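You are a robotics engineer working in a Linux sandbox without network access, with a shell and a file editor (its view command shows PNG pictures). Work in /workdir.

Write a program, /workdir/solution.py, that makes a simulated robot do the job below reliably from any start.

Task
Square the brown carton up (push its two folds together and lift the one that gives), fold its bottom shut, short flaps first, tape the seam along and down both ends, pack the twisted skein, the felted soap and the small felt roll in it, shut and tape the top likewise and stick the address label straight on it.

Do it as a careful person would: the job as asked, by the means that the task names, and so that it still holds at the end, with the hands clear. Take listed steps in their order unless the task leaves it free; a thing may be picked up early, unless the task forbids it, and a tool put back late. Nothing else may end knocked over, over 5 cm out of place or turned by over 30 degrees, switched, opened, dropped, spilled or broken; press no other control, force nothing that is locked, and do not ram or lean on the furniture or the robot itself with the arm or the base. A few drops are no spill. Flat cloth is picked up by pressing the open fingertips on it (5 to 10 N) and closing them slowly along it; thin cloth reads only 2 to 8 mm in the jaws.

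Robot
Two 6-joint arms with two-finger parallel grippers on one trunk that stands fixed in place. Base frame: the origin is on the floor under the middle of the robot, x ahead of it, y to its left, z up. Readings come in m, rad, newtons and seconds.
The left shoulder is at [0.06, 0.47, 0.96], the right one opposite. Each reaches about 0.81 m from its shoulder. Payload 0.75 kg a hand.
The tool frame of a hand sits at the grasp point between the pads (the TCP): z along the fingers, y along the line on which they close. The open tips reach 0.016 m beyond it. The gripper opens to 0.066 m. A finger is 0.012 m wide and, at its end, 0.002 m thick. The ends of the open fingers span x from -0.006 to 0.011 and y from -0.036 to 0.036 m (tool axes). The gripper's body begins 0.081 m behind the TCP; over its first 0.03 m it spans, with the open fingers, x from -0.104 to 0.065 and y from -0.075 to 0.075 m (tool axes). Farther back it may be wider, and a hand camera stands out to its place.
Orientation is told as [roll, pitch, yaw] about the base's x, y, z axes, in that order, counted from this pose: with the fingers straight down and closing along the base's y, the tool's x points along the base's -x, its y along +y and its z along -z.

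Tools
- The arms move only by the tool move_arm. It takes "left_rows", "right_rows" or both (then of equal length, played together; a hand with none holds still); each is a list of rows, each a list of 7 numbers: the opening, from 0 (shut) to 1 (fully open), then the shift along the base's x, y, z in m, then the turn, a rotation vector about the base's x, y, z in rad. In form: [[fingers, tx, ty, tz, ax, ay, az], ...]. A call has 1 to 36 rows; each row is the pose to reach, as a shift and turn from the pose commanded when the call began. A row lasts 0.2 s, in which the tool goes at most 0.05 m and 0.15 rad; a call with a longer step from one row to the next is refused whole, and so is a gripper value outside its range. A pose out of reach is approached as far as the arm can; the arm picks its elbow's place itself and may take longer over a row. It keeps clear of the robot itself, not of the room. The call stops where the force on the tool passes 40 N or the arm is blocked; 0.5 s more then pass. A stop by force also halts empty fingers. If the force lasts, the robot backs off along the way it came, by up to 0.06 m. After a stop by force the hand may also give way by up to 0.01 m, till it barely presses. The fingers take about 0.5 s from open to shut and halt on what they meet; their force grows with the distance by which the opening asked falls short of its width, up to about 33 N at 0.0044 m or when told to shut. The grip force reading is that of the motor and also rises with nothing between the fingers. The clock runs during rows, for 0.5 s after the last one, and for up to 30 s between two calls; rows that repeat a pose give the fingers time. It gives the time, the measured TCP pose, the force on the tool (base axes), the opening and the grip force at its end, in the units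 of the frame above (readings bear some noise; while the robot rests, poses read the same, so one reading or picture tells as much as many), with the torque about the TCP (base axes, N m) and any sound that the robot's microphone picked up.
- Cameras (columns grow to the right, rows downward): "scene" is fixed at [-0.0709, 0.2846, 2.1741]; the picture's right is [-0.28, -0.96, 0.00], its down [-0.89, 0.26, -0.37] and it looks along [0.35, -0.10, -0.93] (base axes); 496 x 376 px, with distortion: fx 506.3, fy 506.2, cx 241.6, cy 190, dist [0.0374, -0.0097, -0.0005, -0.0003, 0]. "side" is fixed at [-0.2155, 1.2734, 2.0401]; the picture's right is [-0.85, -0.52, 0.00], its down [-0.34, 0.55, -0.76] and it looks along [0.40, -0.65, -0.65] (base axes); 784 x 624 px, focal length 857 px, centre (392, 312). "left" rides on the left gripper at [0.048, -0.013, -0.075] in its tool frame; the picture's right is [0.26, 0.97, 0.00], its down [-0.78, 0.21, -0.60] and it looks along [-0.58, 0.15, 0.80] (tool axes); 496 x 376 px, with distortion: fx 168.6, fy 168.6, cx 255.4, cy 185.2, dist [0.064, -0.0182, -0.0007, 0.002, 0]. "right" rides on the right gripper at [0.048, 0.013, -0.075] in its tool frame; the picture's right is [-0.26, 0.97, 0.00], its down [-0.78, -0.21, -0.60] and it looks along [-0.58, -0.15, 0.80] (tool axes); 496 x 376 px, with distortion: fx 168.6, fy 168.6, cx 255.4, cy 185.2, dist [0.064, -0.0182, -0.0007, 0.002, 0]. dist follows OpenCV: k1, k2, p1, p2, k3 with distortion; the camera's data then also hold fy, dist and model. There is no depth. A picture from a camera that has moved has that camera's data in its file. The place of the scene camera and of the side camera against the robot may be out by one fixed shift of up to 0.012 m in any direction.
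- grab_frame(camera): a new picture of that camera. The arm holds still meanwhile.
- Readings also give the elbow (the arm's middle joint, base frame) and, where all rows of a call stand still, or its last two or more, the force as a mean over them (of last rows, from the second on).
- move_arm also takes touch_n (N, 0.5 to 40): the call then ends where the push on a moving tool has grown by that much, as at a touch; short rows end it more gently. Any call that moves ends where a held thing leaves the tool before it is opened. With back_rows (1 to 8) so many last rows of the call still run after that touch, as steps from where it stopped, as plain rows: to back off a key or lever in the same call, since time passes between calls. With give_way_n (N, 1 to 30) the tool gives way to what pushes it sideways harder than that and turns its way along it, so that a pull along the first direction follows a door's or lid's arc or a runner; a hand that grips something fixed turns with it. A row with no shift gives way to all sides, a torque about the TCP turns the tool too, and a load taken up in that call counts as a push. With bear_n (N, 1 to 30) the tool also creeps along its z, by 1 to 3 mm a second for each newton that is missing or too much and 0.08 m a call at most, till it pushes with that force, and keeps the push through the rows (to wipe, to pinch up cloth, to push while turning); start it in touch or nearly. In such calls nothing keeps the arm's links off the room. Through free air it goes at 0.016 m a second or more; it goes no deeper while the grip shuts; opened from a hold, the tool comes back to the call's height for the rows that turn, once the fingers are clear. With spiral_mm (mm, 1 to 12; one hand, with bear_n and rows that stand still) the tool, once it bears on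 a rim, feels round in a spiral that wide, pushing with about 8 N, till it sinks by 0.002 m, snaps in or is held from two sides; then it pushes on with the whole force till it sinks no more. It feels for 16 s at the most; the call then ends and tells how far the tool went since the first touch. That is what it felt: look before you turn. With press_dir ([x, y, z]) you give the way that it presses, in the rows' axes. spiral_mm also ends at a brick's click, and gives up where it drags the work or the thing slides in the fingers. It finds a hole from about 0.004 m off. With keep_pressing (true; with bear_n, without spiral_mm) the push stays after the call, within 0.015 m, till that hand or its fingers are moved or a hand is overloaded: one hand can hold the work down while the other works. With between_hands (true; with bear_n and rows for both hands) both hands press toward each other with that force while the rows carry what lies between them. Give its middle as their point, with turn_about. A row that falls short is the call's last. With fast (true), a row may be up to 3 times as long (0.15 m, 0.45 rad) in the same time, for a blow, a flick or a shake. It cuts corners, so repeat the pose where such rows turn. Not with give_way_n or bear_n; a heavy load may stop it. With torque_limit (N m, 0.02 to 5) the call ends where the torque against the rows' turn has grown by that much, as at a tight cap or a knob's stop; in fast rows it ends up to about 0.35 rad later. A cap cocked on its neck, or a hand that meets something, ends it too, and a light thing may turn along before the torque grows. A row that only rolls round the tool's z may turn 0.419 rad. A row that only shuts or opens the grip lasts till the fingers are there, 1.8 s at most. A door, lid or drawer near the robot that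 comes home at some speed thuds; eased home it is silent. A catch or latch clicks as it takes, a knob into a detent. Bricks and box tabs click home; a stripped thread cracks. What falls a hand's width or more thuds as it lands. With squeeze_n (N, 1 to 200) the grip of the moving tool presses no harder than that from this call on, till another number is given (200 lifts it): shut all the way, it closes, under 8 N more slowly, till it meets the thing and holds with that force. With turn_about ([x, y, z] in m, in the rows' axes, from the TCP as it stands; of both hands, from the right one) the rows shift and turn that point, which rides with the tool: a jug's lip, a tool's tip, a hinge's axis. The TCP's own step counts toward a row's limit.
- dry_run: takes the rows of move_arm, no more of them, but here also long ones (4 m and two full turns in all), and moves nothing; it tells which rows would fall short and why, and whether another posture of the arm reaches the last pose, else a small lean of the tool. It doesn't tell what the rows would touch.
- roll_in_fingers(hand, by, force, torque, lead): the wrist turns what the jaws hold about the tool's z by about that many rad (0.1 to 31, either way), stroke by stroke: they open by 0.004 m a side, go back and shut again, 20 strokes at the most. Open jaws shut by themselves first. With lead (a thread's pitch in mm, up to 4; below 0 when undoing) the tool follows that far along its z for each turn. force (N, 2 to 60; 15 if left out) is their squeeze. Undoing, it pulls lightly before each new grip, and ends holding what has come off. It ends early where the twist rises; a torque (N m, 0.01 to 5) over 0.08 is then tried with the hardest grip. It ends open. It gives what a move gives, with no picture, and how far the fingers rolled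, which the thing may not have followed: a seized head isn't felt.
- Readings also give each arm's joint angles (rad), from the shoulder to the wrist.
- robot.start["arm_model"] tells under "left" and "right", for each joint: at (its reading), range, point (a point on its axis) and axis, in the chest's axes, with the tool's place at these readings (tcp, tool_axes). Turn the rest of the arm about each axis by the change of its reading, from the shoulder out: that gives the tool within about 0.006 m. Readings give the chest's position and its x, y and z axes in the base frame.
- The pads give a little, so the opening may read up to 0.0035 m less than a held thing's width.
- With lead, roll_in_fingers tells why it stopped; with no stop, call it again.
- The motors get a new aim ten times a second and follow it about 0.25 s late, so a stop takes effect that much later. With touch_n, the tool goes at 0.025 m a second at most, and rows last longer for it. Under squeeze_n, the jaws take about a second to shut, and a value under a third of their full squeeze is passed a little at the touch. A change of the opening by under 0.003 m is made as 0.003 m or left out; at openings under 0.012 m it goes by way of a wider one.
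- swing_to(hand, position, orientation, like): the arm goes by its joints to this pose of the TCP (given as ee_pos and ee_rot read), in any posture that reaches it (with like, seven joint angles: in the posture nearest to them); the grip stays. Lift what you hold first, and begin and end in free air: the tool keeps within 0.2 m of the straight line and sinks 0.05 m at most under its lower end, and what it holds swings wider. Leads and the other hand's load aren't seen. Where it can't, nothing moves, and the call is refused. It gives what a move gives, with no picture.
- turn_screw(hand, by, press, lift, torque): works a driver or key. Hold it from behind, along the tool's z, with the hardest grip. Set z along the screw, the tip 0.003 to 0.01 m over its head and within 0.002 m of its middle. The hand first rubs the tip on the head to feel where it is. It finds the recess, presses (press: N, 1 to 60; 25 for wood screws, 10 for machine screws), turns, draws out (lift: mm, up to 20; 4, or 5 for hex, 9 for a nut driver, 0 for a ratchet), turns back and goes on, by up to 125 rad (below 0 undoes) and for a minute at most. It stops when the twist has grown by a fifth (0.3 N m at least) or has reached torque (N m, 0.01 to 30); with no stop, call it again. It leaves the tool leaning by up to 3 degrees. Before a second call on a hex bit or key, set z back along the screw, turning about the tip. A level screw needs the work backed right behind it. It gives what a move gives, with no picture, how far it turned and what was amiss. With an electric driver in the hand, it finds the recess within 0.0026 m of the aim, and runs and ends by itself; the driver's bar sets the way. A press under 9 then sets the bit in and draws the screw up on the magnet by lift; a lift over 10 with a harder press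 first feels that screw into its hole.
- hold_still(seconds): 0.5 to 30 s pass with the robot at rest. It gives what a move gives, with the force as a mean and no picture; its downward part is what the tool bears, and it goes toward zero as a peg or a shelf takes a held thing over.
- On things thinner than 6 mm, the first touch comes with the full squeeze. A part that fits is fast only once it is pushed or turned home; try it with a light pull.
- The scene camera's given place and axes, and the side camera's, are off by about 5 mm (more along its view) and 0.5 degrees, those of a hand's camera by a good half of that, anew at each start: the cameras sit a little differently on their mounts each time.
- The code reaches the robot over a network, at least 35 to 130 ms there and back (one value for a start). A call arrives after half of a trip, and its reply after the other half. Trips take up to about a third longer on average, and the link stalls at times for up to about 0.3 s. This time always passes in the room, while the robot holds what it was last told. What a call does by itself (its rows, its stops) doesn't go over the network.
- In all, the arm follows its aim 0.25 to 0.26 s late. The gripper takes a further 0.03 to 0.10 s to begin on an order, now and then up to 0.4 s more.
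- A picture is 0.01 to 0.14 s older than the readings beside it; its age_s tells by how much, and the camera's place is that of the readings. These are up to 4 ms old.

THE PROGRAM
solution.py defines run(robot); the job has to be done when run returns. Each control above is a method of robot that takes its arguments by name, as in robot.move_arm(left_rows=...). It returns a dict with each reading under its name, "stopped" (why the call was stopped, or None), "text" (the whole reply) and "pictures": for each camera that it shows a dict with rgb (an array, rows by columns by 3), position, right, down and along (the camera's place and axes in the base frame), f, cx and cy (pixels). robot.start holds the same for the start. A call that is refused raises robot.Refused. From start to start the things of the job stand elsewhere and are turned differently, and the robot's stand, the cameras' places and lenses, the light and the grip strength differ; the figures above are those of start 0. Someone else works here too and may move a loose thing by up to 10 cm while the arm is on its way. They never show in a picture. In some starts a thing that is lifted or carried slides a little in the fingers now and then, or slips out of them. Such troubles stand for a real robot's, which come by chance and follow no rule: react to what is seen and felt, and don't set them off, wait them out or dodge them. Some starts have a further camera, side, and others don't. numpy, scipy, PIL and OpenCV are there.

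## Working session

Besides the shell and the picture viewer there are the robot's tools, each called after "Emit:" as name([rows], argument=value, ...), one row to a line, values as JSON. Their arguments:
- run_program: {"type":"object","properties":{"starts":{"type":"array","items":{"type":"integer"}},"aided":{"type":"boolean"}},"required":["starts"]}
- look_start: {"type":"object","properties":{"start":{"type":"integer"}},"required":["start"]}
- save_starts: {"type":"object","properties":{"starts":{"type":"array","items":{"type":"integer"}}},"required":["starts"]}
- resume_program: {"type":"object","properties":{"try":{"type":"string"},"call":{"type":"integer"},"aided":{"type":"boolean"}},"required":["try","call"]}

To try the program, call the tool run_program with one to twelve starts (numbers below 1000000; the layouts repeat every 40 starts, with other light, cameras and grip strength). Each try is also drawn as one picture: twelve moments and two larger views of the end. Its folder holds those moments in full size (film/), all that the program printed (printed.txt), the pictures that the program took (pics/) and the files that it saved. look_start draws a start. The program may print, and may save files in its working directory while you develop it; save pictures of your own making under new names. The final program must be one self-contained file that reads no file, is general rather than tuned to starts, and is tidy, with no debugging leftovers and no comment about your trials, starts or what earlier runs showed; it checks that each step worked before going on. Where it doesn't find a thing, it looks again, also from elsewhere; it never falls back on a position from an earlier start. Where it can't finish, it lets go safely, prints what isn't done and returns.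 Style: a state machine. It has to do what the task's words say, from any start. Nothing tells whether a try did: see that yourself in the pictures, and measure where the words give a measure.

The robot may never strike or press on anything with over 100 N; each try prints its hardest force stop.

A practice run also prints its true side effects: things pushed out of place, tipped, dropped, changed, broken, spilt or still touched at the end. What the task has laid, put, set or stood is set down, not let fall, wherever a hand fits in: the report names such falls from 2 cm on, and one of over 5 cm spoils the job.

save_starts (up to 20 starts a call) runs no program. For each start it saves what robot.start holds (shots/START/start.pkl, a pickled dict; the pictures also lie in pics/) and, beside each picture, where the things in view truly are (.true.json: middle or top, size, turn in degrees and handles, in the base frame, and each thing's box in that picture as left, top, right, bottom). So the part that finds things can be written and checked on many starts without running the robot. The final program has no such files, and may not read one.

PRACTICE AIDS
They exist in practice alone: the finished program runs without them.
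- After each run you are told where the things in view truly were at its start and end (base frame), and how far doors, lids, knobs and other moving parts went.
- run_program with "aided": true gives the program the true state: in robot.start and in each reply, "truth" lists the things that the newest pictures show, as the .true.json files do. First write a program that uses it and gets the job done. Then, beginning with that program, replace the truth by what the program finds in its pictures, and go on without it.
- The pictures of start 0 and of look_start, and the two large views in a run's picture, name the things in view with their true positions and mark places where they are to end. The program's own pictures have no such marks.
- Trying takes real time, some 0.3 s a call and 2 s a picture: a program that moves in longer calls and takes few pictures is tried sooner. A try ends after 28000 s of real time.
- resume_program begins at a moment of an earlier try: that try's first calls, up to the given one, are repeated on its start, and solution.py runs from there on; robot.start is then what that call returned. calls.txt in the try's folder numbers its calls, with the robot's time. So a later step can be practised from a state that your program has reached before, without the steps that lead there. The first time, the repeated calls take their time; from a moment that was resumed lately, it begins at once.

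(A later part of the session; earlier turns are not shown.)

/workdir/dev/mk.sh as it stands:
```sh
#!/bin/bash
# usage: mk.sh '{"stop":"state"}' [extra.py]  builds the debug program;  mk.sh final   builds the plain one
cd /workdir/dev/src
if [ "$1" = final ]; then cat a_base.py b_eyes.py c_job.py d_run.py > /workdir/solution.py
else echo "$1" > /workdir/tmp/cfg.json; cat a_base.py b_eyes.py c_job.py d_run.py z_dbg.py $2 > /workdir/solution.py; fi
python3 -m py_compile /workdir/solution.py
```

```bash
cd /workdir && grep -n "overturned" runs/190_start12/log.txt | head -8 | cut -c1-200; grep -n "overturned" runs/190_start5/log.txt | tail -4 | cut -c1-200; dev/mk.sh '{"max":60,"lines":1,"drops":5,"stages":[0,1,1],"hide":["recover","inspect","take_gun","right_gun","seek_gun"]}' x4.py
```

```text
47:  spot overturned gun [ 0.371 -0.226 -9.643] 0.26 None
52:  spot overturned gun [ 0.614 -0.292 21.721] 0.33 err [158.  79.] -4
57:  spot overturned gun [ 0.614 -0.293 22.089] 0.29 err [156.  81.] -4
62:  spot overturned gun [ 0.613 -0.29  29.675] 0.30 err [154.  85.] 4
74:  spot overturned gun [  0.541  -0.225 106.132] 0.21 err [ 80. 151.] 80
79:  spot overturned gun [ 0.62 -0.3  21.76] 0.32 err [158.  77.] -4
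84:  spot overturned gun [ 0.613 -0.291 31.749] 0.30 err [150.  86.] 5
89:  spot overturned gun [ 0.615 -0.29  29.07 ] 0.30 err [152.  88.] 1
537:  spot overturned gun [  0.543  -0.021 127.964] 0.29 None
542:  spot overturned gun [  0.559   0.081 160.999] 0.34 err [-27. -40.] 4
547:  spot overturned gun [  0.603   0.131 -35.675] 0.30 err [17. 10.] -13
552:  spot overturned gun [ 0.553  0.126 18.016] 0.30 err [-33.   5.] 41
```

Emit:
run_program(starts=[12,3,5,17,26], aided=true)

```text
start 12: the program ran to its end; ended at 424 s after 277 calls; force stops 0; side effects: none; picture: runs/191_start12/film.png
truly, at the start (base frame, m): brown carton middle [0.436, 0.102, 0.742], turned -91.0 degrees; twisted skein middle [0.355, 0.396, 0.758], turned -84.0 degrees; brown carton inside top [0.391, 0.102, 0.813], turned -91.0 degrees; felted soap middle [0.487, 0.394, 0.756], turned 17.0 degrees; small felt roll middle [0.465, 0.291, 0.759], turned -164.0 degrees; address label middle [0.556, -0.432, 0.815], turned -110.0 degrees; brown carton back bottom flap middle [0.347, -0.037, 0.751], turned to 0.0 degrees (shut 90.0, open 0.0); leaflet middle [0.656, 0.356, 0.887], turned -87.0 degrees; brown carton back wall middle [0.433, -0.038, 0.751], turned to 178.0 degrees (shut 90.0, open 0.0); brown carton front bottom flap middle [0.349, 0.103, 0.742], turned to 0.0 degrees (shut 90.0, open 0.0); brown carton left bottom flap middle [0.354, 0.138, 0.748], turned to 0.0 degrees (shut 90.0, open 0.0); brown carton back top flap middle [0.52, -0.04, 0.751], turned to 0.0 degrees (shut 90.0, open 0.0); brown carton left wall middle [0.436, 0.137, 0.748], turned to 2.0 degrees (shut 90.0, open 0.0); brown carton left top flap middle [0.519, 0.135, 0.748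], turned to 0.0 degrees (shut 90.0, open 0.0); brown carton front top flap middle [0.522, 0.1, 0.742], turned to 0.0 degrees (shut 90.0, open 0.0); teal tape gun middle [0.508, -0.246, 0.769], turned -5.0 degrees
truly, at the end (base frame, m): brown carton middle [0.394, 0.148, 0.742], turned -69.0 degrees; twisted skein middle [0.355, 0.396, 0.758], turned -84.0 degrees; brown carton inside top [0.353, 0.132, 0.814], turned -69.0 degrees; felted soap middle [0.487, 0.394, 0.756], turned 17.0 degrees; small felt roll middle [0.46, 0.303, 0.759], turned -162.0 degrees; address label middle [0.556, -0.432, 0.815], turned -110.0 degrees; teal tape gun middle [0.525, -0.08, 0.769], turned -55.0 degrees; brown carton right bottom flap middle [0.381, -0.045, 0.745], turned to 0.8 degrees (shut 90.0, open 0.0); brown carton back wall middle [0.445, 0.018, 0.75], turned to 178.0 degrees (shut 90.0, open 0.0); brown carton back bottom flap middle [0.365, -0.014, 0.751], turned to -0.5 degrees (shut 90.0, open 0.0); brown carton back top flap middle [0.525, 0.049, 0.751], turned to -0.4 degrees (shut 90.0, open 0.0); brown carton left bottom flap middle [0.305, 0.151, 0.748], turned to 0.4 degrees (shut 90.0, open 0.0); brown carton front bottom flap middle [0.314, 0.117, 0.742], turned to 0.0 degrees (shut 90.0, open 0.0); brown carton left wall middle [0.381, 0.181, 0.748], turned to 2.0 degrees (shut 90.0, open 0.0); label feeder middle [0.58, -0.441, 0.777], turned -110.0 degrees
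truly, parts that move: brown carton back bottom flap turns from 90 (shut) to 0 (open) degrees: 0 at the start, -0.5 to 0.4 on the way, -0.5 at the end; brown carton back wall turns from 90 (shut) to 0 (open) degrees: 178 at the start, 178 to 178 on the way, 178 at the end; brown carton front bottom flap turns from 90 (shut) to 0 (open) degrees: 0 at the start, 0 to 0.2 on the way, 0 at the end; brown carton left bottom flap turns from 90 (shut) to 0 (open) degrees: 0 at the start, 0 to 0.4 on the way, 0.4 at the end; brown carton back top flap turns from 90 (shut) to 0 (open) degrees: 0 at the start, -0.6 to 0 on the way, -0.4 at the end; brown carton left wall turns from 90 (shut) to 0 (open) degrees: 2 at the start, 2 to 2 on the way, 2 at the end; brown carton left top flap turns from 90 (shut) to 0 (open) degrees: 0 at the start, -0.5 to 0 on the way, -0.5 at the end; brown carton front top flap turns from 90 (shut) to 0 (open) degrees: 0 at the start, 0 to 0.9 on the way, 0.9 at the end
home [ 0.51 -0.25 -5.77] 0.29
 s1 [0.489, -0.273, 0.789] 166 t90
  WRONG 59 over for uptu
drag_gun: the gun does not stay where it is seen
   end [0.507, -0.245, 0.769] -6 t0 gun
 s0 [0.525, -0.08, 0.769] -55 t180
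  choose right [20.0, 0.0, 0.08, 0.0] [ 0.6  1.   0.6  0.3  1.6 -1.6] 6.21
  REACH let_go:1638 right short 0.015 to [ 0.513 -0.12   0.945] q [ 0.54  0.89  0.58  0.35  1.69 -1.59]
   end [0.525, -0.08, 0.769] -55 t180 overturned gun
survey@0 make_room@31 drag_gun@59 lay_gun@68 drag_gun@84 drag_gun@116 drag_gun@136 drag_gun@156 drag_gun@176 drag_gun@197 drag_gun@217 drag_gun@237 drag_gun@258 -> done

start 3: the program ran to its end; ended at 315 s after 165 calls; force stops 1, the hardest at 58 N; side effects: none; picture: runs/191_start3/film.png
truly, at the start (base frame, m): brown carton middle [0.375, 0.128, 0.742], turned -95.0 degrees; twisted skein middle [0.245, 0.292, 0.758], turned 50.0 degrees; brown carton inside top [0.33, 0.131, 0.813], turned -95.0 degrees; felted soap middle [0.353, 0.356, 0.756], turned 91.0 degrees; small felt roll middle [0.455, 0.315, 0.759], turned 129.0 degrees; address label middle [0.299, -0.443, 0.815], turned -115.0 degrees; brown carton back wall middle [0.364, -0.012, 0.751], turned to 178.0 degrees (shut 90.0, open 0.0); brown carton back bottom flap middle [0.277, -0.005, 0.751], turned to 0.0 degrees (shut 90.0, open 0.0); brown carton back top flap middle [0.45, -0.019, 0.751], turned to 0.0 degrees (shut 90.0, open 0.0); leaflet middle [0.584, 0.32, 0.887], turned -90.0 degrees; brown carton front bottom flap middle [0.289, 0.135, 0.742], turned to 0.0 degrees (shut 90.0, open 0.0); brown carton left wall middle [0.378, 0.163, 0.748], turned to 2.0 degrees (shut 90.0, open 0.0); brown carton front top flap middle [0.461, 0.121, 0.742], turned to 0.0 degrees (shut 90.0, open 0.0); brown carton left bottom flap middle [0.295, 0.169, 0.748], turned to 0.0 degrees (shut 90.0, open 0.0); brown carton left top flap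 middle [0.46, 0.156, 0.748], turned to 0.0 degrees (shut 90.0, open 0.0); teal tape gun middle [0.451, -0.232, 0.769], turned 23.0 degrees
truly, at the end (base frame, m): brown carton middle [0.379, 0.193, 0.745], turned -87.0 degrees; twisted skein middle [0.237, 0.299, 0.758], turned 53.0 degrees; brown carton inside top [0.335, 0.188, 0.817], turned -87.0 degrees; felted soap middle [0.353, 0.356, 0.756], turned 91.0 degrees; small felt roll middle [0.461, 0.352, 0.761], turned 146.0 degrees; address label middle [0.299, -0.443, 0.815], turned -115.0 degrees; teal tape gun middle [0.531, -0.124, 0.771], turned 134.0 degrees; brown carton left bottom flap middle [0.295, 0.224, 0.753], turned to 0.0 degrees (shut 90.0, open 0.0); brown carton back top flap middle [0.472, 0.057, 0.749], turned to 0.4 degrees (shut 90.0, open 0.0); brown carton front bottom flap middle [0.293, 0.189, 0.745], turned to -0.1 degrees (shut 90.0, open 0.0); brown carton back wall middle [0.386, 0.053, 0.749], turned to 178.0 degrees (shut 90.0, open 0.0); brown carton left wall middle [0.378, 0.227, 0.753], turned to 2.0 degrees (shut 90.0, open 0.0); label printer cord middle [0.766, 0.153, 0.899]; brown carton back bottom flap middle [0.3, 0.049, 0.749], turned to -0.0 degrees (shut 90.0, open 0.0); brown carton left top flap middle [0.46, 0.231, 0.753], turned to 0.3 degrees (shut 90.0, open 0.0)
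truly, parts that move: brown carton back wall turns from 90 (shut) to 0 (open) degrees: 178 at the start, 178 to 178 on the way, 178 at the end; brown carton back bottom flap turns from 90 (shut) to 0 (open) degrees: 0 at the start, 0 to 0 on the way, -0 at the end; brown carton back top flap turns from 90 (shut) to 0 (open) degrees: 0 at the start, 0 to 0.4 on the way, 0.4 at the end; brown carton front bottom flap turns from 90 (shut) to 0 (open) degrees: 0 at the start, -0.1 to 0 on the way, -0.1 at the end; brown carton left wall turns from 90 (shut) to 0 (open) degrees: 2 at the start, 2 to 2 on the way, 2 at the end; brown carton front top flap turns from 90 (shut) to 0 (open) degrees: 0 at the start, 0 to 0 on the way, 0 at the end; brown carton left bottom flap turns from 90 (shut) to 0 (open) degrees: 0 at the start, 0 to 0 on the way, 0 at the end; brown carton left top flap turns from 90 (shut) to 0 (open) degrees: 0 at the start, 0 to 0.3 on the way, 0.3 at the end
home [ 0.44 -0.23 22.63] 0.16
 s0 [0.41, -0.239, 0.769] -22 t0
   end [0.45, -0.233, 0.769] 22 t0 gun
 s0 [0.507, -0.202, 0.767] -162 t176
  choose right [-35.0, 0.0, 0.0, 0.0] [ 0.5  0.6  1.3 -0.2  0.6 -2.9] 4.42
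  STOP 114 in row 10 (right hand): the force on the tool passed its limit at 58 N (the readin
  REACH upend_gun:1926 right short 0.020 to [ 0.364 -0.299  0.792] q [ 0.5   0.24  2.55 -0.02 -0.27  3.05]
turn_gun: stopped in row 10 (right hand): the force on the tool passed its limit at 58 N (
   end [0.452, -0.233, 0.769] 22 t0 gun
 s1 [0.531, -0.124, 0.771] 134 t3
drag_gun: the hand cannot get at the tape gun
   end [0.531, -0.124, 0.771] 134 t3 gun
survey@0 make_room@32 drag_gun@52 drag_gun@83 turn_gun@102 drag_gun@120 drag_gun@150 drag_gun@152 drag_gun@154 drag_gun@156 drag_gun@158 drag_gun@160 drag_gun@162 drag_gun@164 -> done

start 5: the program ran to its end; ended at 472 s after 246 calls; force stops 0; side effects: none; picture: runs/191_start5/film.png
truly, at the start (base frame, m): brown carton middle [0.422, 0.247, 0.742], turned -72.0 degrees; twisted skein middle [0.352, 0.605, 0.758], turned 81.0 degrees; brown carton inside top [0.379, 0.233, 0.813], turned -72.0 degrees; felted soap middle [0.432, 0.432, 0.756], turned -76.0 degrees; small felt roll middle [0.483, 0.611, 0.759], turned 141.0 degrees; address label middle [0.499, -0.306, 0.815], turned -103.0 degrees; brown carton back bottom flap middle [0.383, 0.087, 0.751], turned to 0.0 degrees (shut 90.0, open 0.0); brown carton front bottom flap middle [0.34, 0.221, 0.742], turned to 0.0 degrees (shut 90.0, open 0.0); brown carton back wall middle [0.465, 0.114, 0.751], turned to 178.0 degrees (shut 90.0, open 0.0); brown carton left bottom flap middle [0.333, 0.255, 0.748], turned to 0.0 degrees (shut 90.0, open 0.0); brown carton left wall middle [0.411, 0.281, 0.748], turned to 2.0 degrees (shut 90.0, open 0.0); brown carton back top flap middle [0.547, 0.141, 0.751], turned to 0.0 degrees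 (shut 90.0, open 0.0); teal tape gun middle [0.539, -0.127, 0.769], turned 11.0 degrees; brown carton front top flap middle [0.504, 0.274, 0.742], turned to 0.0 degrees (shut 90.0, open 0.0); brown carton left top flap middle [0.489, 0.306, 0.748], turned to 0.0 degrees (shut 90.0, open 0.0); leaflet middle [0.638, 0.352, 0.887], turned -85.0 degrees
truly, at the end (base frame, m): brown carton middle [0.42, 0.251, 0.742], turned -72.0 degrees; twisted skein middle [0.352, 0.605, 0.758], turned 81.0 degrees; brown carton inside top [0.378, 0.237, 0.814], turned -72.0 degrees; felted soap middle [0.432, 0.432, 0.756], turned -76.0 degrees; small felt roll middle [0.483, 0.611, 0.759], turned 141.0 degrees; address label middle [0.499, -0.306, 0.815], turned -103.0 degrees; label feeder middle [0.525, -0.312, 0.777], turned -103.0 degrees; brown carton left bottom flap middle [0.331, 0.259, 0.748], turned to 0.2 degrees (shut 90.0, open 0.0); brown carton front bottom flap middle [0.338, 0.224, 0.742], turned to -0.1 degrees (shut 90.0, open 0.0); teal tape gun middle [0.678, -0.059, 0.769], turned 132.0 degrees; brown carton left wall middle [0.41, 0.284, 0.748], turned to 2.0 degrees (shut 90.0, open 0.0); brown carton back bottom flap middle [0.381, 0.091, 0.75], turned to 0.3 degrees (shut 90.0, open 0.0)
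truly, parts that move: brown carton back bottom flap turns from 90 (shut) to 0 (open) degrees: 0 at the start, 0 to 0.3 on the way, 0.3 at the end; brown carton front bottom flap turns from 90 (shut) to 0 (open) degrees: 0 at the start, -0.1 to 0 on the way, -0.1 at the end; brown carton back wall turns from 90 (shut) to 0 (open) degrees: 178 at the start, 178 to 178 on the way, 178 at the end; brown carton left bottom flap turns from 90 (shut) to 0 (open) degrees: 0 at the start, 0 to 0.2 on the way, 0.2 at the end; brown carton left wall turns from 90 (shut) to 0 (open) degrees: 2 at the start, 2 to 2 on the way, 2 at the end; brown carton back top flap turns from 90 (shut) to 0 (open) degrees: 0 at the start, 0 to 0.5 on the way, 0.5 at the end; brown carton front top flap turns from 90 (shut) to 0 (open) degrees: 0 at the start, 0 to 0.1 on the way, 0.1 at the end; brown carton left top flap turns from 90 (shut) to 0 (open) degrees: 0 at the start, 0 to 0.1 on the way, 0.1 at the end
home [ 0.53 -0.13 10.22] 0.28
 s1 None
  choose right [-20.0, 0.0, 0.0, 0.0] [ 0.4  1.   0.6 -0.2  1.3 -2.6] 6.52
  REACH drag_gun:1914 right short 0.037 to [ 0.483 -0.158  0.867] q [0.59 1.02 0.58 0.14 1.86 0.42]
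   end [0.537, -0.124, 0.769] 11 t0 gun
 s1 [0.547, -0.106, 0.769] 159 t0
   end [0.548, -0.171, 0.769] 12 t0 gun
take_gun: the fingers have no room at the tape gun
   end [0.54, -0.132, 0.769] 9 t0 gun
 s1 [0.678, -0.059, 0.769] 132 t0
drag_gun: the hand cannot get at the tape gun
   end [0.678, -0.059, 0.769] 132 t0 gun
survey@0 make_room@32 drag_gun@52 turn_gun@67 drag_gun@86 turn_gun@99 drag_gun@118 drag_gun@146 drag_gun@179 drag_gun@207 drag_gun@230 drag_gun@235 drag_gun@237 drag_gun@239 drag_gun@241 drag_gun@243 drag_gun@245 -> done

start 17: the program ran to its end; ended at 347 s after 201 calls; force stops 4, the hardest at 43 N; side effects: none; picture: runs/191_start17/film.png
truly, at the start (base frame, m): brown carton middle [0.385, 0.048, 0.742], turned -78.0 degrees; twisted skein middle [0.339, 0.263, 0.758], turned -110.0 degrees; brown carton inside top [0.341, 0.039, 0.813], turned -78.0 degrees; felted soap middle [0.451, 0.317, 0.756], turned 96.0 degrees; small felt roll middle [0.52, 0.324, 0.759], turned -91.0 degrees; address label middle [0.587, -0.532, 0.815], turned -105.0 degrees; brown carton back bottom flap middle [0.329, -0.106, 0.751], turned to 0.0 degrees (shut 90.0, open 0.0); brown carton back wall middle [0.413, -0.088, 0.751], turned to 178.0 degrees (shut 90.0, open 0.0); brown carton front bottom flap middle [0.3, 0.031, 0.742], turned to 0.0 degrees (shut 90.0, open 0.0); brown carton back top flap middle [0.498, -0.071, 0.751], turned to 0.0 degrees (shut 90.0, open 0.0); brown carton left bottom flap middle [0.297, 0.066, 0.748], turned to 0.0 degrees (shut 90.0, open 0.0); brown carton left wall middle [0.378, 0.083, 0.748], turned to 2.0 degrees (shut 90.0, open 0.0); brown carton front top flap middle [0.469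, 0.066, 0.742], turned to 0.0 degrees (shut 90.0, open 0.0); leaflet middle [0.662, 0.243, 0.887], turned -96.0 degrees; brown carton left top flap middle [0.458, 0.1, 0.748], turned to 0.0 degrees (shut 90.0, open 0.0); teal tape gun middle [0.494, -0.35, 0.769], turned 14.0 degrees
truly, at the end (base frame, m): brown carton middle [0.382, 0.055, 0.742], turned -81.0 degrees; twisted skein middle [0.339, 0.263, 0.758], turned -110.0 degrees; brown carton inside top [0.337, 0.048, 0.813], turned -81.0 degrees; felted soap middle [0.451, 0.317, 0.756], turned 96.0 degrees; small felt roll middle [0.52, 0.324, 0.759], turned -91.0 degrees; address label middle [0.587, -0.532, 0.815], turned -105.0 degrees; teal tape gun middle [0.562, -0.239, 0.789], turned 159.0 degrees; brown carton back top flap middle [0.488, -0.071, 0.751], turned to -1.1 degrees (shut 90.0, open 0.0); brown carton back wall middle [0.402, -0.084, 0.751], turned to 178.0 degrees (shut 90.0, open 0.0); label feeder middle [0.613, -0.539, 0.777], turned -105.0 degrees; brown carton back bottom flap middle [0.317, -0.096, 0.751], turned to -1.0 degrees (shut 90.0, open 0.0); brown carton front top flap middle [0.467, 0.068, 0.742], turned to 0.2 degrees (shut 90.0, open 0.0); brown carton left bottom flap middle [0.295, 0.077, 0.748], turned to -0.6 degrees (shut 90.0, open 0.0); brown carton left top flap middle [0.458, 0.102, 0.748], turned to 0.1 degrees (shut 90.0, open 0.0)
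truly, parts that move: brown carton back bottom flap turns from 90 (shut) to 0 (open) degrees: 0 at the start, -1 to 0.6 on the way, -1 at the end; brown carton back wall turns from 90 (shut) to 0 (open) degrees: 178 at the start, 178 to 178 on the way, 178 at the end; brown carton front bottom flap turns from 90 (shut) to 0 (open) degrees: 0 at the start, 0 to 0.7 on the way, 0.7 at the end; brown carton back top flap turns from 90 (shut) to 0 (open) degrees: 0 at the start, -1.1 to 0.1 on the way, -1.1 at the end; brown carton left bottom flap turns from 90 (shut) to 0 (open) degrees: 0 at the start, -0.6 to 0 on the way, -0.6 at the end; brown carton left wall turns from 90 (shut) to 0 (open) degrees: 2 at the start, 2 to 2 on the way, 2 at the end; brown carton front top flap turns from 90 (shut) to 0 (open) degrees: 0 at the start, 0 to 0.2 on the way, 0.2 at the end; brown carton left top flap turns from 90 (shut) to 0 (open) degrees: 0 at the start, 0 to 0.1 on the way, 0.1 at the end
home [ 0.5  -0.35 15.31] 0.29
 s1 [0.407, -0.127, 0.779] 163 t2
   end [0.49, -0.354, 0.769] 15 t0 gun
 s1 [0.539, -0.25, 0.789] 158 t90
  STOP 98 in row 13 (right hand): the force on the tool passed its limit at 40 N (the readin
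lay_gun: stopped in row 13 (right hand): the force on the tool passed its limit at 40 N (t
   end [0.562, -0.239, 0.789] 159 t90 upturned gun
survey@0 make_room@31 drag_gun@51 lay_gun@91 lay_gun@104 lay_gun@119 lay_gun@134 lay_gun@148 lay_gun@162 lay_gun@173 lay_gun@188 -> done

start 26: the program ran to its end; ended at 327 s after 184 calls; force stops 1, the hardest at 40 N; side effects: order gun on the floor; picture: runs/191_start26/film.png
truly, at the start (base frame, m): brown carton middle [0.5, 0.197, 0.742], turned -87.0 degrees; twisted skein middle [0.528, 0.482, 0.758], turned 81.0 degrees; brown carton inside top [0.455, 0.195, 0.813], turned -87.0 degrees; felted soap middle [0.633, 0.456, 0.756], turned -113.0 degrees; small felt roll middle [0.55, 0.367, 0.759], turned 1.0 degrees; address label middle [0.498, -0.323, 0.815], turned -75.0 degrees; brown carton back bottom flap middle [0.42, 0.053, 0.751], turned to 0.0 degrees (shut 90.0, open 0.0); brown carton right bottom flap middle [0.426, 0.018, 0.744], turned to -0.0 degrees (shut 90.0, open 0.0); brown carton left bottom flap middle [0.416, 0.228, 0.748], turned to 0.0 degrees (shut 90.0, open 0.0); brown carton back wall middle [0.507, 0.058, 0.751], turned to 178.0 degrees (shut 90.0, open 0.0); brown carton right wall middle [0.508, 0.022, 0.744], turned to 2.0 degrees (shut 90.0, open 0.0); brown carton front bottom flap middle [0.413, 0.193, 0.742], turned to 0.0 degrees (shut 90.0, open 0.0); brown carton left wall middle [0.498, 0.232, 0.748], turned to 2.0 degrees (shut 90.0, open 0.0); brown carton left top flap middle [0.58, 0.237, 0.748], turned to 0.0 degrees (shut 90.0, open 0.0); brown carton right top flap middle [0.591, 0.027, 0.744], turned to -0.0 degrees (shut 90.0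, open 0.0); brown carton front top flap middle [0.586, 0.202, 0.742], turned to 0.0 degrees (shut 90.0, open 0.0)
truly, at the end (base frame, m): twisted skein middle [0.528, 0.482, 0.758], turned 81.0 degrees; brown carton inside top [0.464, 0.192, 0.813], turned -88.0 degrees; felted soap middle [0.633, 0.456, 0.756], turned -113.0 degrees; small felt roll middle [0.55, 0.367, 0.759], turned 1.0 degrees; address label middle [0.498, -0.323, 0.815], turned -75.0 degrees; brown carton right bottom flap middle [0.433, 0.015, 0.744], turned to -0.1 degrees (shut 90.0, open 0.0); brown carton back bottom flap middle [0.427, 0.05, 0.75], turned to 0.5 degrees (shut 90.0, open 0.0); brown carton right wall middle [0.515, 0.018, 0.744], turned to 2.0 degrees (shut 90.0, open 0.0); brown carton back wall middle [0.514, 0.053, 0.751], turned to 178.0 degrees (shut 90.0, open 0.0); label feeder middle [0.523, -0.317, 0.777], turned -75.0 degrees; brown carton right top flap middle [0.597, 0.021, 0.744], turned to 0.1 degrees (shut 90.0, open 0.0); brown carton back top flap middle [0.6, 0.056, 0.75], turned to 0.3 degrees (shut 90.0, open 0.0); brown carton left bottom flap middle [0.425, 0.225, 0.748], turned to 0.1 degrees (shut 90.0, open 0.0); brown carton front bottom flap middle [0.423, 0.19, 0.742], turned to 0.2 degrees (shut 90.0, open 0.0)
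truly, parts that move: brown carton back bottom flap turns from 90 (shut) to 0 (open) degrees: 0 at the start, 0 to 0.5 on the way, 0.5 at the end; brown carton right bottom flap turns from 90 (shut) to 0 (open) degrees: -0 at the start, -0.1 to 0.2 on the way, -0.1 at the end; brown carton left bottom flap turns from 90 (shut) to 0 (open) degrees: 0 at the start, 0 to 0.1 on the way, 0.1 at the end; brown carton back wall turns from 90 (shut) to 0 (open) degrees: 178 at the start, 178 to 178 on the way, 178 at the end; brown carton right wall turns from 90 (shut) to 0 (open) degrees: 2 at the start, 2 to 2 on the way, 2 at the end; brown carton front bottom flap turns from 90 (shut) to 0 (open) degrees: 0 at the start, 0 to 0.2 on the way, 0.2 at the end; brown carton left wall turns from 90 (shut) to 0 (open) degrees: 2 at the start, 2 to 2 on the way, 2 at the end; brown carton left top flap turns from 90 (shut) to 0 (open) degrees: 0 at the start, -0.2 to 0 on the way, -0.2 at the end
home [ 0.64 -0.11  6.5 ] 0.38
  STOP 39 in row 7 (right hand): the force on the tool passed its limit at 40 N (the reading
 s0 [0.541, 0.005, 0.778] -157 t2
  choose right [0.0, 0.0, 0.04, 0.0] [ 0.7  1.   0.6 -3.1 -1.5  0.3] 33.55
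  REACH reach_for:1339 right short 0.185 to [ 0.486 -0.055  0.815] q [ 0.75  1.09  0.58 -3.09 -1.47  0.34]
   end None gun
survey@0 make_room@31 drag_gun@50 drag_gun@78 drag_gun@99 -> done
```

```bash
cd /workdir && grep -n "SEEK\|choose\|REACH\|jaws\|width" runs/191_start12/log.txt | sed -n 8,26p | cut -c1-170; echo; grep -n "SEEK\|choose\|REACH\|STOP\|drag_gun" runs/191_start26/log.txt | head -24 | cut -c1-170; echo; grep -n "SEEK\|choose\|REACH\|STOP" runs/191_start17/log.txt | sed -n 6,18p | cut -c1-200
```

```text
63:  SEEK overturned gun [  0.494  -0.305 171.328] ('upturned gun', [0.489, -0.273, 0.789], 166.0)
65:  choose right [0.0, 0.0, 0.0, 0.0] [ 0.3  0.6  1.2  0.   1.3 -2.6] 0.16
73: [64 117s jaws:427] r [ 0.547 -0.292  0.884] e[0 2 1] r0 F[-5 -3  1] w0.066
81:  SEEK upturned gun [  0.495  -0.276 165.648] ('upturned gun', [0.489, -0.273, 0.789], 166.0)
83:  choose right [-15.0, 0.0, 0.06] [ 0.4  0.5  1.2 -0.2  1.2 -2.5] 0.33
92: [75 132s jaws:427] r [ 0.577 -0.295  0.763] e[1 1 0] r0 F[ 0 -1  9] w0.0337
94: [78 148s jaws:427] r [ 0.424 -0.204  0.782] e[-1  1 -3] r0 F[0 0 2] w0.0558
97: [80 152s jaws:427] r [ 0.432 -0.233  0.806] e[-1  2 -5] r1 F[-1  0 -3] w0.0656
105:  SEEK gun [  0.51   -0.237 -36.885] ('gun', [0.51, -0.238, 0.769], -35.0)
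107:  choose right [0.0, 0.0, 0.0, 0.0] [0.6 0.5 1.5 0.  1.2 1.2] 0.05
116: [91 167s jaws:427] r [ 0.46  -0.221  0.752] e[ 0  0 -1] r0 F[0 0 3] w0.0218
119: [93 171s jaws:427] r [ 0.455 -0.258  0.751] e[ 0  1 -2] r0 F[ 5  4 -4] w0.066
124:  choose right [40.0, 0.0] [ 0.7  0.2  2.1 -1.   0.6 -1.6] 0.62
130: [104 190s jaws:427] r [ 0.467 -0.257  0.756] e[ 2  2 -1] r0 F[-1  0  1] w0.0218
134:  choose right [0.04, -90.0] [ 0.7 -0.1  1.9  0.5  0.7 -0.7] 0.06
135: [108 199s jaws:427] r [ 0.419 -0.185  1.003] e[3 3 6] r1 F[ 3  2 -1] w0.0
136: [109 201s jaws:427] r [ 0.419 -0.185  1.003] e[3 3 6] r1 F[ 2  3 -1] w0.0
153:  SEEK overturned gun [  0.43    0.061 125.219] ('overturned gun', [0.525, -0.08, 0.769], -55.0)
155:  choose right [20.0, 0.0, 0.08, 0.0] [ 0.6  1.   0.6  0.3  1.6 -1.6] 6.21

20:  choose right [25.0, 0.0] [ 0.7  0.6  1.3 -0.3  0.9 -2.4] 1.34
28:  STOP 39 in row 7 (right hand): the force on the tool passed its limit at 40 N (the reading
33:  choose right [0.04, -70.0] [ 0.4  0.1  1.6  1.1  0.7 -0.9] 0.08
49:  SEEK gun [   0.542    0.004 -157.187] ('gun', [0.541, 0.005, 0.778], -157.0)
50:== drag_gun 50
51:  choose right [0.0, 0.0, 0.04, 0.0] [ 0.7  1.   0.6 -3.1 -1.5  0.3] 33.55
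60:  REACH reach_for:1339 right short 0.185 to [ 0.486 -0.055  0.815] q [ 0.75  1.09  0.58 -3.09 -1.47  0.34]
63:  REACH reach_for:1342 right short 0.250 to [ 0.491 -0.07   0.859] q [ 0.73  1.02  0.58 -3.09 -1.55  0.32]
64:  choose right [0.0, 0.0, 0.04, 0.0] [ 0.7  1.   0.6 -3.1 -1.5  0.3] 33.39
71:  REACH reach_for:1339 right short 0.185 to [ 0.486 -0.055  0.815] q [ 0.75  1.09  0.58 -3.09 -1.47  0.34]
74:  REACH reach_for:1342 right short 0.250 to [ 0.491 -0.07   0.859] q [ 0.73  1.02  0.58 -3.09 -1.55  0.32]
75:  choose right [0.0, 0.0, 0.04, 0.0] [ 0.7  1.   0.6 -3.1 -1.5  0.3] 33.38
82:  REACH reach_for:1339 right short 0.185 to [ 0.486 -0.055  0.815] q [ 0.75  1.09  0.58 -3.09 -1.47  0.34]
84:  REACH grasp_gun:1888 right short 0.181 to [ 0.488 -0.054  0.767] q [ 0.75  1.17  0.58 -3.09 -1.39  0.34]
88:  REACH let_go:1638 right short 0.004 to [ 0.486 -0.057  0.826] q [ 0.75  1.07  0.58 -3.09 -1.5   0.34]
92:  REACH let_go:1638 right short 0.010 to [ 0.48  -0.065  0.884] q [ 0.75  0.97  0.58 -3.09 -1.59  0.35]
100:  SEEK gun [   0.458    0.028 -195.026] ('gun', [0.396, 0.06, 0.78], -68.0)
101:== drag_gun 78
102:  choose right [0.0, 0.0, 0.08, 180.0] [0.7 1.  0.6 0.  1.6 0.9] 23.81
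110:  choose right [0.0, 0.0, 0.08, 0.0] [1.2 1.  0.6 0.  1.6 2.4] 23.97
117:  REACH reach_for:1339 right short 0.108 to [0.293 0.077 0.82 ] q [ 1.17  1.08  0.58 -0.    1.48  2.36]
120:  REACH grasp_gun:1888 right short 0.104 to [0.294 0.079 0.767] q [ 1.17  1.17  0.58 -0.    1.4   2.36]
124:  REACH let_go:1638 right short 0.004 to [0.293 0.076 0.827] q [ 1.17  1.07  0.58 -0.    1.5   2.36]
128:  REACH let_go:1638 right short 0.010 to [0.289 0.067 0.885] q [ 1.17  0.97  0.58 -0.    1.59  2.36]

68:  choose right [25.0, 0.0] [0.2 0.1 2.1 0.  0.5 3.1] 2.12
78:  choose right [0.04, -70.0] [ 0.4 -0.   1.8  1.2  0.9 -1.1] 0.14
80:  choose right [] [ 0.7  0.3  1.3  0.5  0.6 -0.8] 0.59
108:  SEEK upturned gun [  0.545  -0.249 160.016] ('upturned gun', [0.539, -0.25, 0.789], 158.0)
110:  choose right [-30.0, 0.0, 0.06] [ 0.5  0.6  1.1 -0.4  1.  -2.2] 0.58
119:  STOP 98 in row 13 (right hand): the force on the tool passed its limit at 40 N (the readin
133:  SEEK upturned gun [  0.552  -0.246 159.612] ('upturned gun', [0.543, -0.247, 0.789], 160.0)
135:  choose right [-30.0, 0.0, 0.06] [ 0.5  0.7  1.1 -0.4  1.1 -2.2] 0.50
145:  STOP 111 in row 1 (right hand): the force on the tool passed its limit at 40 N (the reading
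161:  SEEK upturned gun [  0.556  -0.243 162.36 ] ('upturned gun', [0.547, -0.244, 0.789], 162.0)
163:  choose right [-30.0, 0.0, 0.06] [ 0.5  0.7  1.  -0.4  1.1 -2.2] 0.55
173:  STOP 126 in row 1 (right hand): the force on the tool passed its limit at 43 N (the reading
189:  SEEK upturned gun [  0.561  -0.238 164.731] ('upturned gun', [0.553, -0.24, 0.789], 165.0)
```

View /workdir/runs/191_start26/film.png

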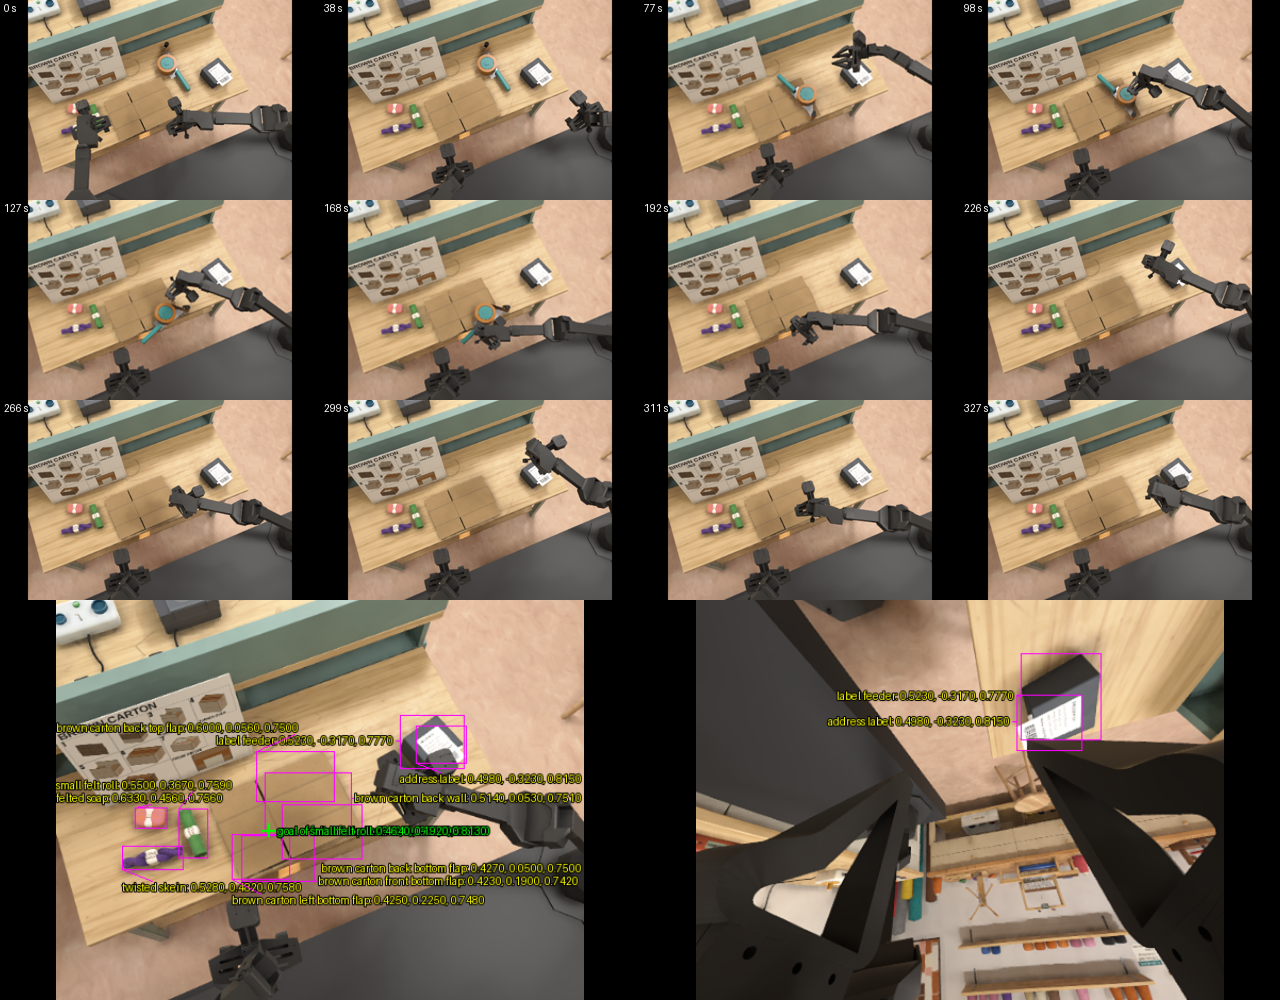

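```bash
cd /workdir && sed -n 108,124p runs/191_start17/log.txt | cut -c1-330; sed -n 140,147p runs/191_start17/log.txt | cut -c1-330; grep -n "def shrugs_off" -A14 dev/src/a_base.py; grep -n "def postures" -A24 dev/src/a_base.py; cat runs/191_start17/forces.txt | head -8 | cut -c1-200
```

```text
  SEEK upturned gun [  0.545  -0.249 160.016] ('upturned gun', [0.539, -0.25, 0.789], 158.0)
== lay_gun 91
  choose right [-30.0, 0.0, 0.06] [ 0.5  0.6  1.1 -0.4  1.  -2.2] 0.58
 [93 182s travel:560] r [ 0.624 -0.278  0.925] e[-1  0  2] r0 F[-8 -3  0] w0.066
  spot gun [ 0.599 -0.308 64.795] 0.28 err [ 60. -58.] 87
  spot standing gun [  0.559  -0.254 158.704] 0.61 err [20. -4.] 1
  spot upturned gun [  0.546  -0.248 158.49 ] 0.70 err [7. 2.] 0
  spot overturned gun [  0.548  -0.27  159.243] 0.47 err [  9. -20.] 1
 [96 185s reach_for:1339] r [ 0.625 -0.279  0.855] e[0 0 2] r0 F[2 1 2] w0.066
  spot upturned gun [  0.543  -0.246 157.166] 0.66 err [4. 4.] -1
  TEXT time_s: 189.1 | left_ee_pos: [0.1779, 0.2903, 1.1035] | left_ee_rot: [-0.005, -0.349, -0.178] | left_force: [-0.3, 0.5, 0.0] | left_wrist_torque: [-0.02, 0.07, -0.02] | left_width: 0.066 | left_gripper_force: 0.0 | left_joint angles: [1.274, -0.604, 0.0, 2.007, -0.305, 1.571, 1.068] | left_elbow: [0.0249, 0.586, 1.2409] |
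  STOP 98 in row 13 (right hand): the force on the tool passed its limit at 40 N (the readin
  TROUBLE stopped in row 13 (right hand): the force on the tool passed its limit at 40 N (the readings are from after the stop); the commanded pose is now the measured one
 [98 189s upend_gun:1923] r [ 0.632 -0.271  0.797] e[0 0 0] r0 F[1 0 1] w0.066
  ^ raised in upend_gun:1923
== recover 98
 [99 190s jaws:427] r [ 0.632 -0.271  0.797] e[0 0 0] r0 F[-3 -2 -1] w0.066
  spot overturned gun [  0.553  -0.267 160.708] 0.47 err [ 10. -20.] 1
 [108 202s reach_for:1339] r [ 0.629 -0.273  0.855] e[0 1 2] r0 F[1 1 2] w0.066
  spot upturned gun [  0.545  -0.242 159.008] 0.66 err [2. 5.] -1
 [110 206s upend_gun:1923] r [ 0.637 -0.265  0.799] e[ 7  8 35] r3 F[-17  -8  34] w0.066
  TEXT time_s: 206.5 | left_ee_pos: [0.1779, 0.2903, 1.1035] | left_ee_rot: [-0.005, -0.349, -0.178] | left_force: [0.3, 2.1, -1.1] | left_mean force: [0.19, 1.05, -0.54] | left_wrist_torque: [0.0, 0.1, -0.03] | left_width: 0.066 | left_gripper_force: 0.1 | left_joint angles: [1.274, -0.604, 0.0, 2.007, -0.305, 1.571, 1.068] | l
  STOP 111 in row 1 (right hand): the force on the tool passed its limit at 40 N (the reading
  TROUBLE stopped in row 1 (right hand): the force on the tool passed its limit at 40 N (the readings are from after the stop); the commanded pose is now the measured one
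 [111 206s jaws:427] r [ 0.637 -0.263  0.799] e[0 0 0] r0 F[ 1  0 -1] w0.0485
277:    def shrugs_off(self, why, goal):
278-        """Whether a stop on the way to a goal is harmless: a row out of reach, a low shoulder that sticks as it rises, or the loss of nothing."""
279-        stuck = "force on the tool" in why and self.q[1] > max(0.75, self.droop(*goal[:2]) + 0.03)
280-        short = "out of reach" in why and "would meet" not in why
281-        return self.name + " hand" in why and (stuck or short or "left the tool" in why and not self.holds)
282-
283-    def learn(self, gain):
284-        """In free air, what the tool misses its aim by is put down to the command."""
285-        (p, R), (cp, cR) = self.aim, self.cmd
286-        self.cmd = cp + gain * (self.p - p), turn(gain * rotvec(self.R @ R.T)) @ cR
287-
288-    def steer(self, axis, point=NONE):
289-        """Likewise, but only along one axis and for a point that rides with the tool; the next move makes it good."""
290-        miss = 0.7 * np.dot(self.p + self.R @ point - self.aim[0] - self.aim[1] @ point, axis) * axis
291-        self.cmd, self.aim = ((p + miss, R) for p, R in (self.cmd, self.aim))
204:    def postures(self, p, R):
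205-        """Both sets of joint angles that give this pose, and how far the wrist is beyond full stretch."""
206-        reach = p - self.shift - self.hand * R[:, 2] - self.shoulder
207-        upper, fore = norm(self.upper), self.fore
208-        beyond = norm(reach) - 0.982 * (upper + fore)
209-        span = norm(reach) - max(beyond, 0.0)
210-        bend = math.acos(max(-1.0, (span ** 2 - upper ** 2 - fore ** 2) / (2 * upper * fore)))
211-        slope = math.acos(reach[2] / norm(reach)) - math.atan2(fore * math.sin(bend), upper + fore * math.cos(bend))
212-        waist, crank = math.atan2(reach[1], reach[0]), math.atan2(self.upper[0], self.upper[2])
213-        M = turn(-Y * (slope + bend)) @ turn(-Z * waist) @ R
214-        roll, spin = math.atan2(M[1, 2], M[0, 2]), math.atan2(M[2, 1], -M[2, 0])
215-        pitch = math.atan2(math.hypot(M[0, 2], M[1, 2]), M[2, 2])
216-        both = [vec(waist, slope - crank, bend + crank, roll + k * math.pi, pitch * (1 - 2 * k), spin + k * math.pi)
217-                for k in (0, 1)]
218-        return [wrap(q * self.signs, 2 * math.pi) for q in both], beyond
219-
220-    def droop(self, p, R):
221-        """The shoulder's angle at this pose."""
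222-        return self.postures(p, R)[0][0][1]
223-
224-    def eased(self, elbow):
225-        """The pose with this angle of the elbow and the shoulder as it is, in which the fingers still point at their aim."""
226-        (p, R), wrist = self.aim, self.fk(np.r_[self.aim_q[:2], elbow, self.aim_q[3:]])[2][4] + self.shift
227-        return wrist + self.hand * unit(p - wrist), turn(np.cross(R[:, 2], unit(p - wrist))) @ R
228-
1 0.267 -0.543 0.0 2.231 -0.075 1.199 0.284 4.2 -1.4 2.4 -0.01 0.18 0.02 0.264 -0.545 0.0 2.229 -0.077 1.206 0.279 2.8 0.6 2.9 -0.11 0.19 -0.05
4 -0.262 -0.412 0.0 2.346 0.543 1.045 -1.37 -0.5 -0.4 2.9 0.01 0.17 -0.09 -0.257 -0.408 0.0 2.347 0.543 1.042 -1.368 0.3 0.2 2.3 0.04 0.24 0.13
7 0.08 -0.41 0.0 2.388 0.864 0.867 -2.323 0.3 0.2 2.8 0.06 0.09 -0.14 0.073 -0.403 0.0 2.386 0.874 0.871 -2.339 -0.4 -0.6 2.9 -0.02 0.14 0.18
10 0.792 -0.134 0.0 2.039 -0.112 0.901 -1.246 -3.6 4.1 -2.0 -0.14 -0.08 0.0 0.796 -0.138 0.0 2.042 -0.113 0.902 -1.243 -3.5 -4.5 -2.6 0.16 -0.08 -0.01
13 1.15 -0.223 0.0 2.135 -0.574 0.864 1.098 3.4 -4.7 1.0 0.08 0.1 0.04 1.15 -0.222 0.0 2.133 -0.572 0.864 1.101 2.7 3.1 -0.5 0.13 0.02 0.05
16 0.853 -0.155 0.0 2.26 0.023 0.346 1.007 0.2 -0.4 2.0 0.15 0.03 -0.05 0.852 -0.161 0.0 2.264 0.037 0.347 0.984 0.1 1.4 3.7 -0.17 0.08 0.06
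19 1.169 -0.024 0.0 1.929 -0.639 1.267 2.426 -2.2 5.2 -1.3 -0.13 0.05 -0.06 1.162 -0.021 0.0 1.923 -0.639 1.271 2.421 -1.1 -5.1 -2.5 0.21 0.04 0.15
22 0.833 -0.108 0.0 2.063 -0.466 1.204 1.702 4.5 -6.0 0.9 0.16 0.02 0.04 0.834 -0.112 0.0 2.065 -0.468 1.21 1.712 4.0 5.3 1.6 -0.18 0.02 -0.04
```

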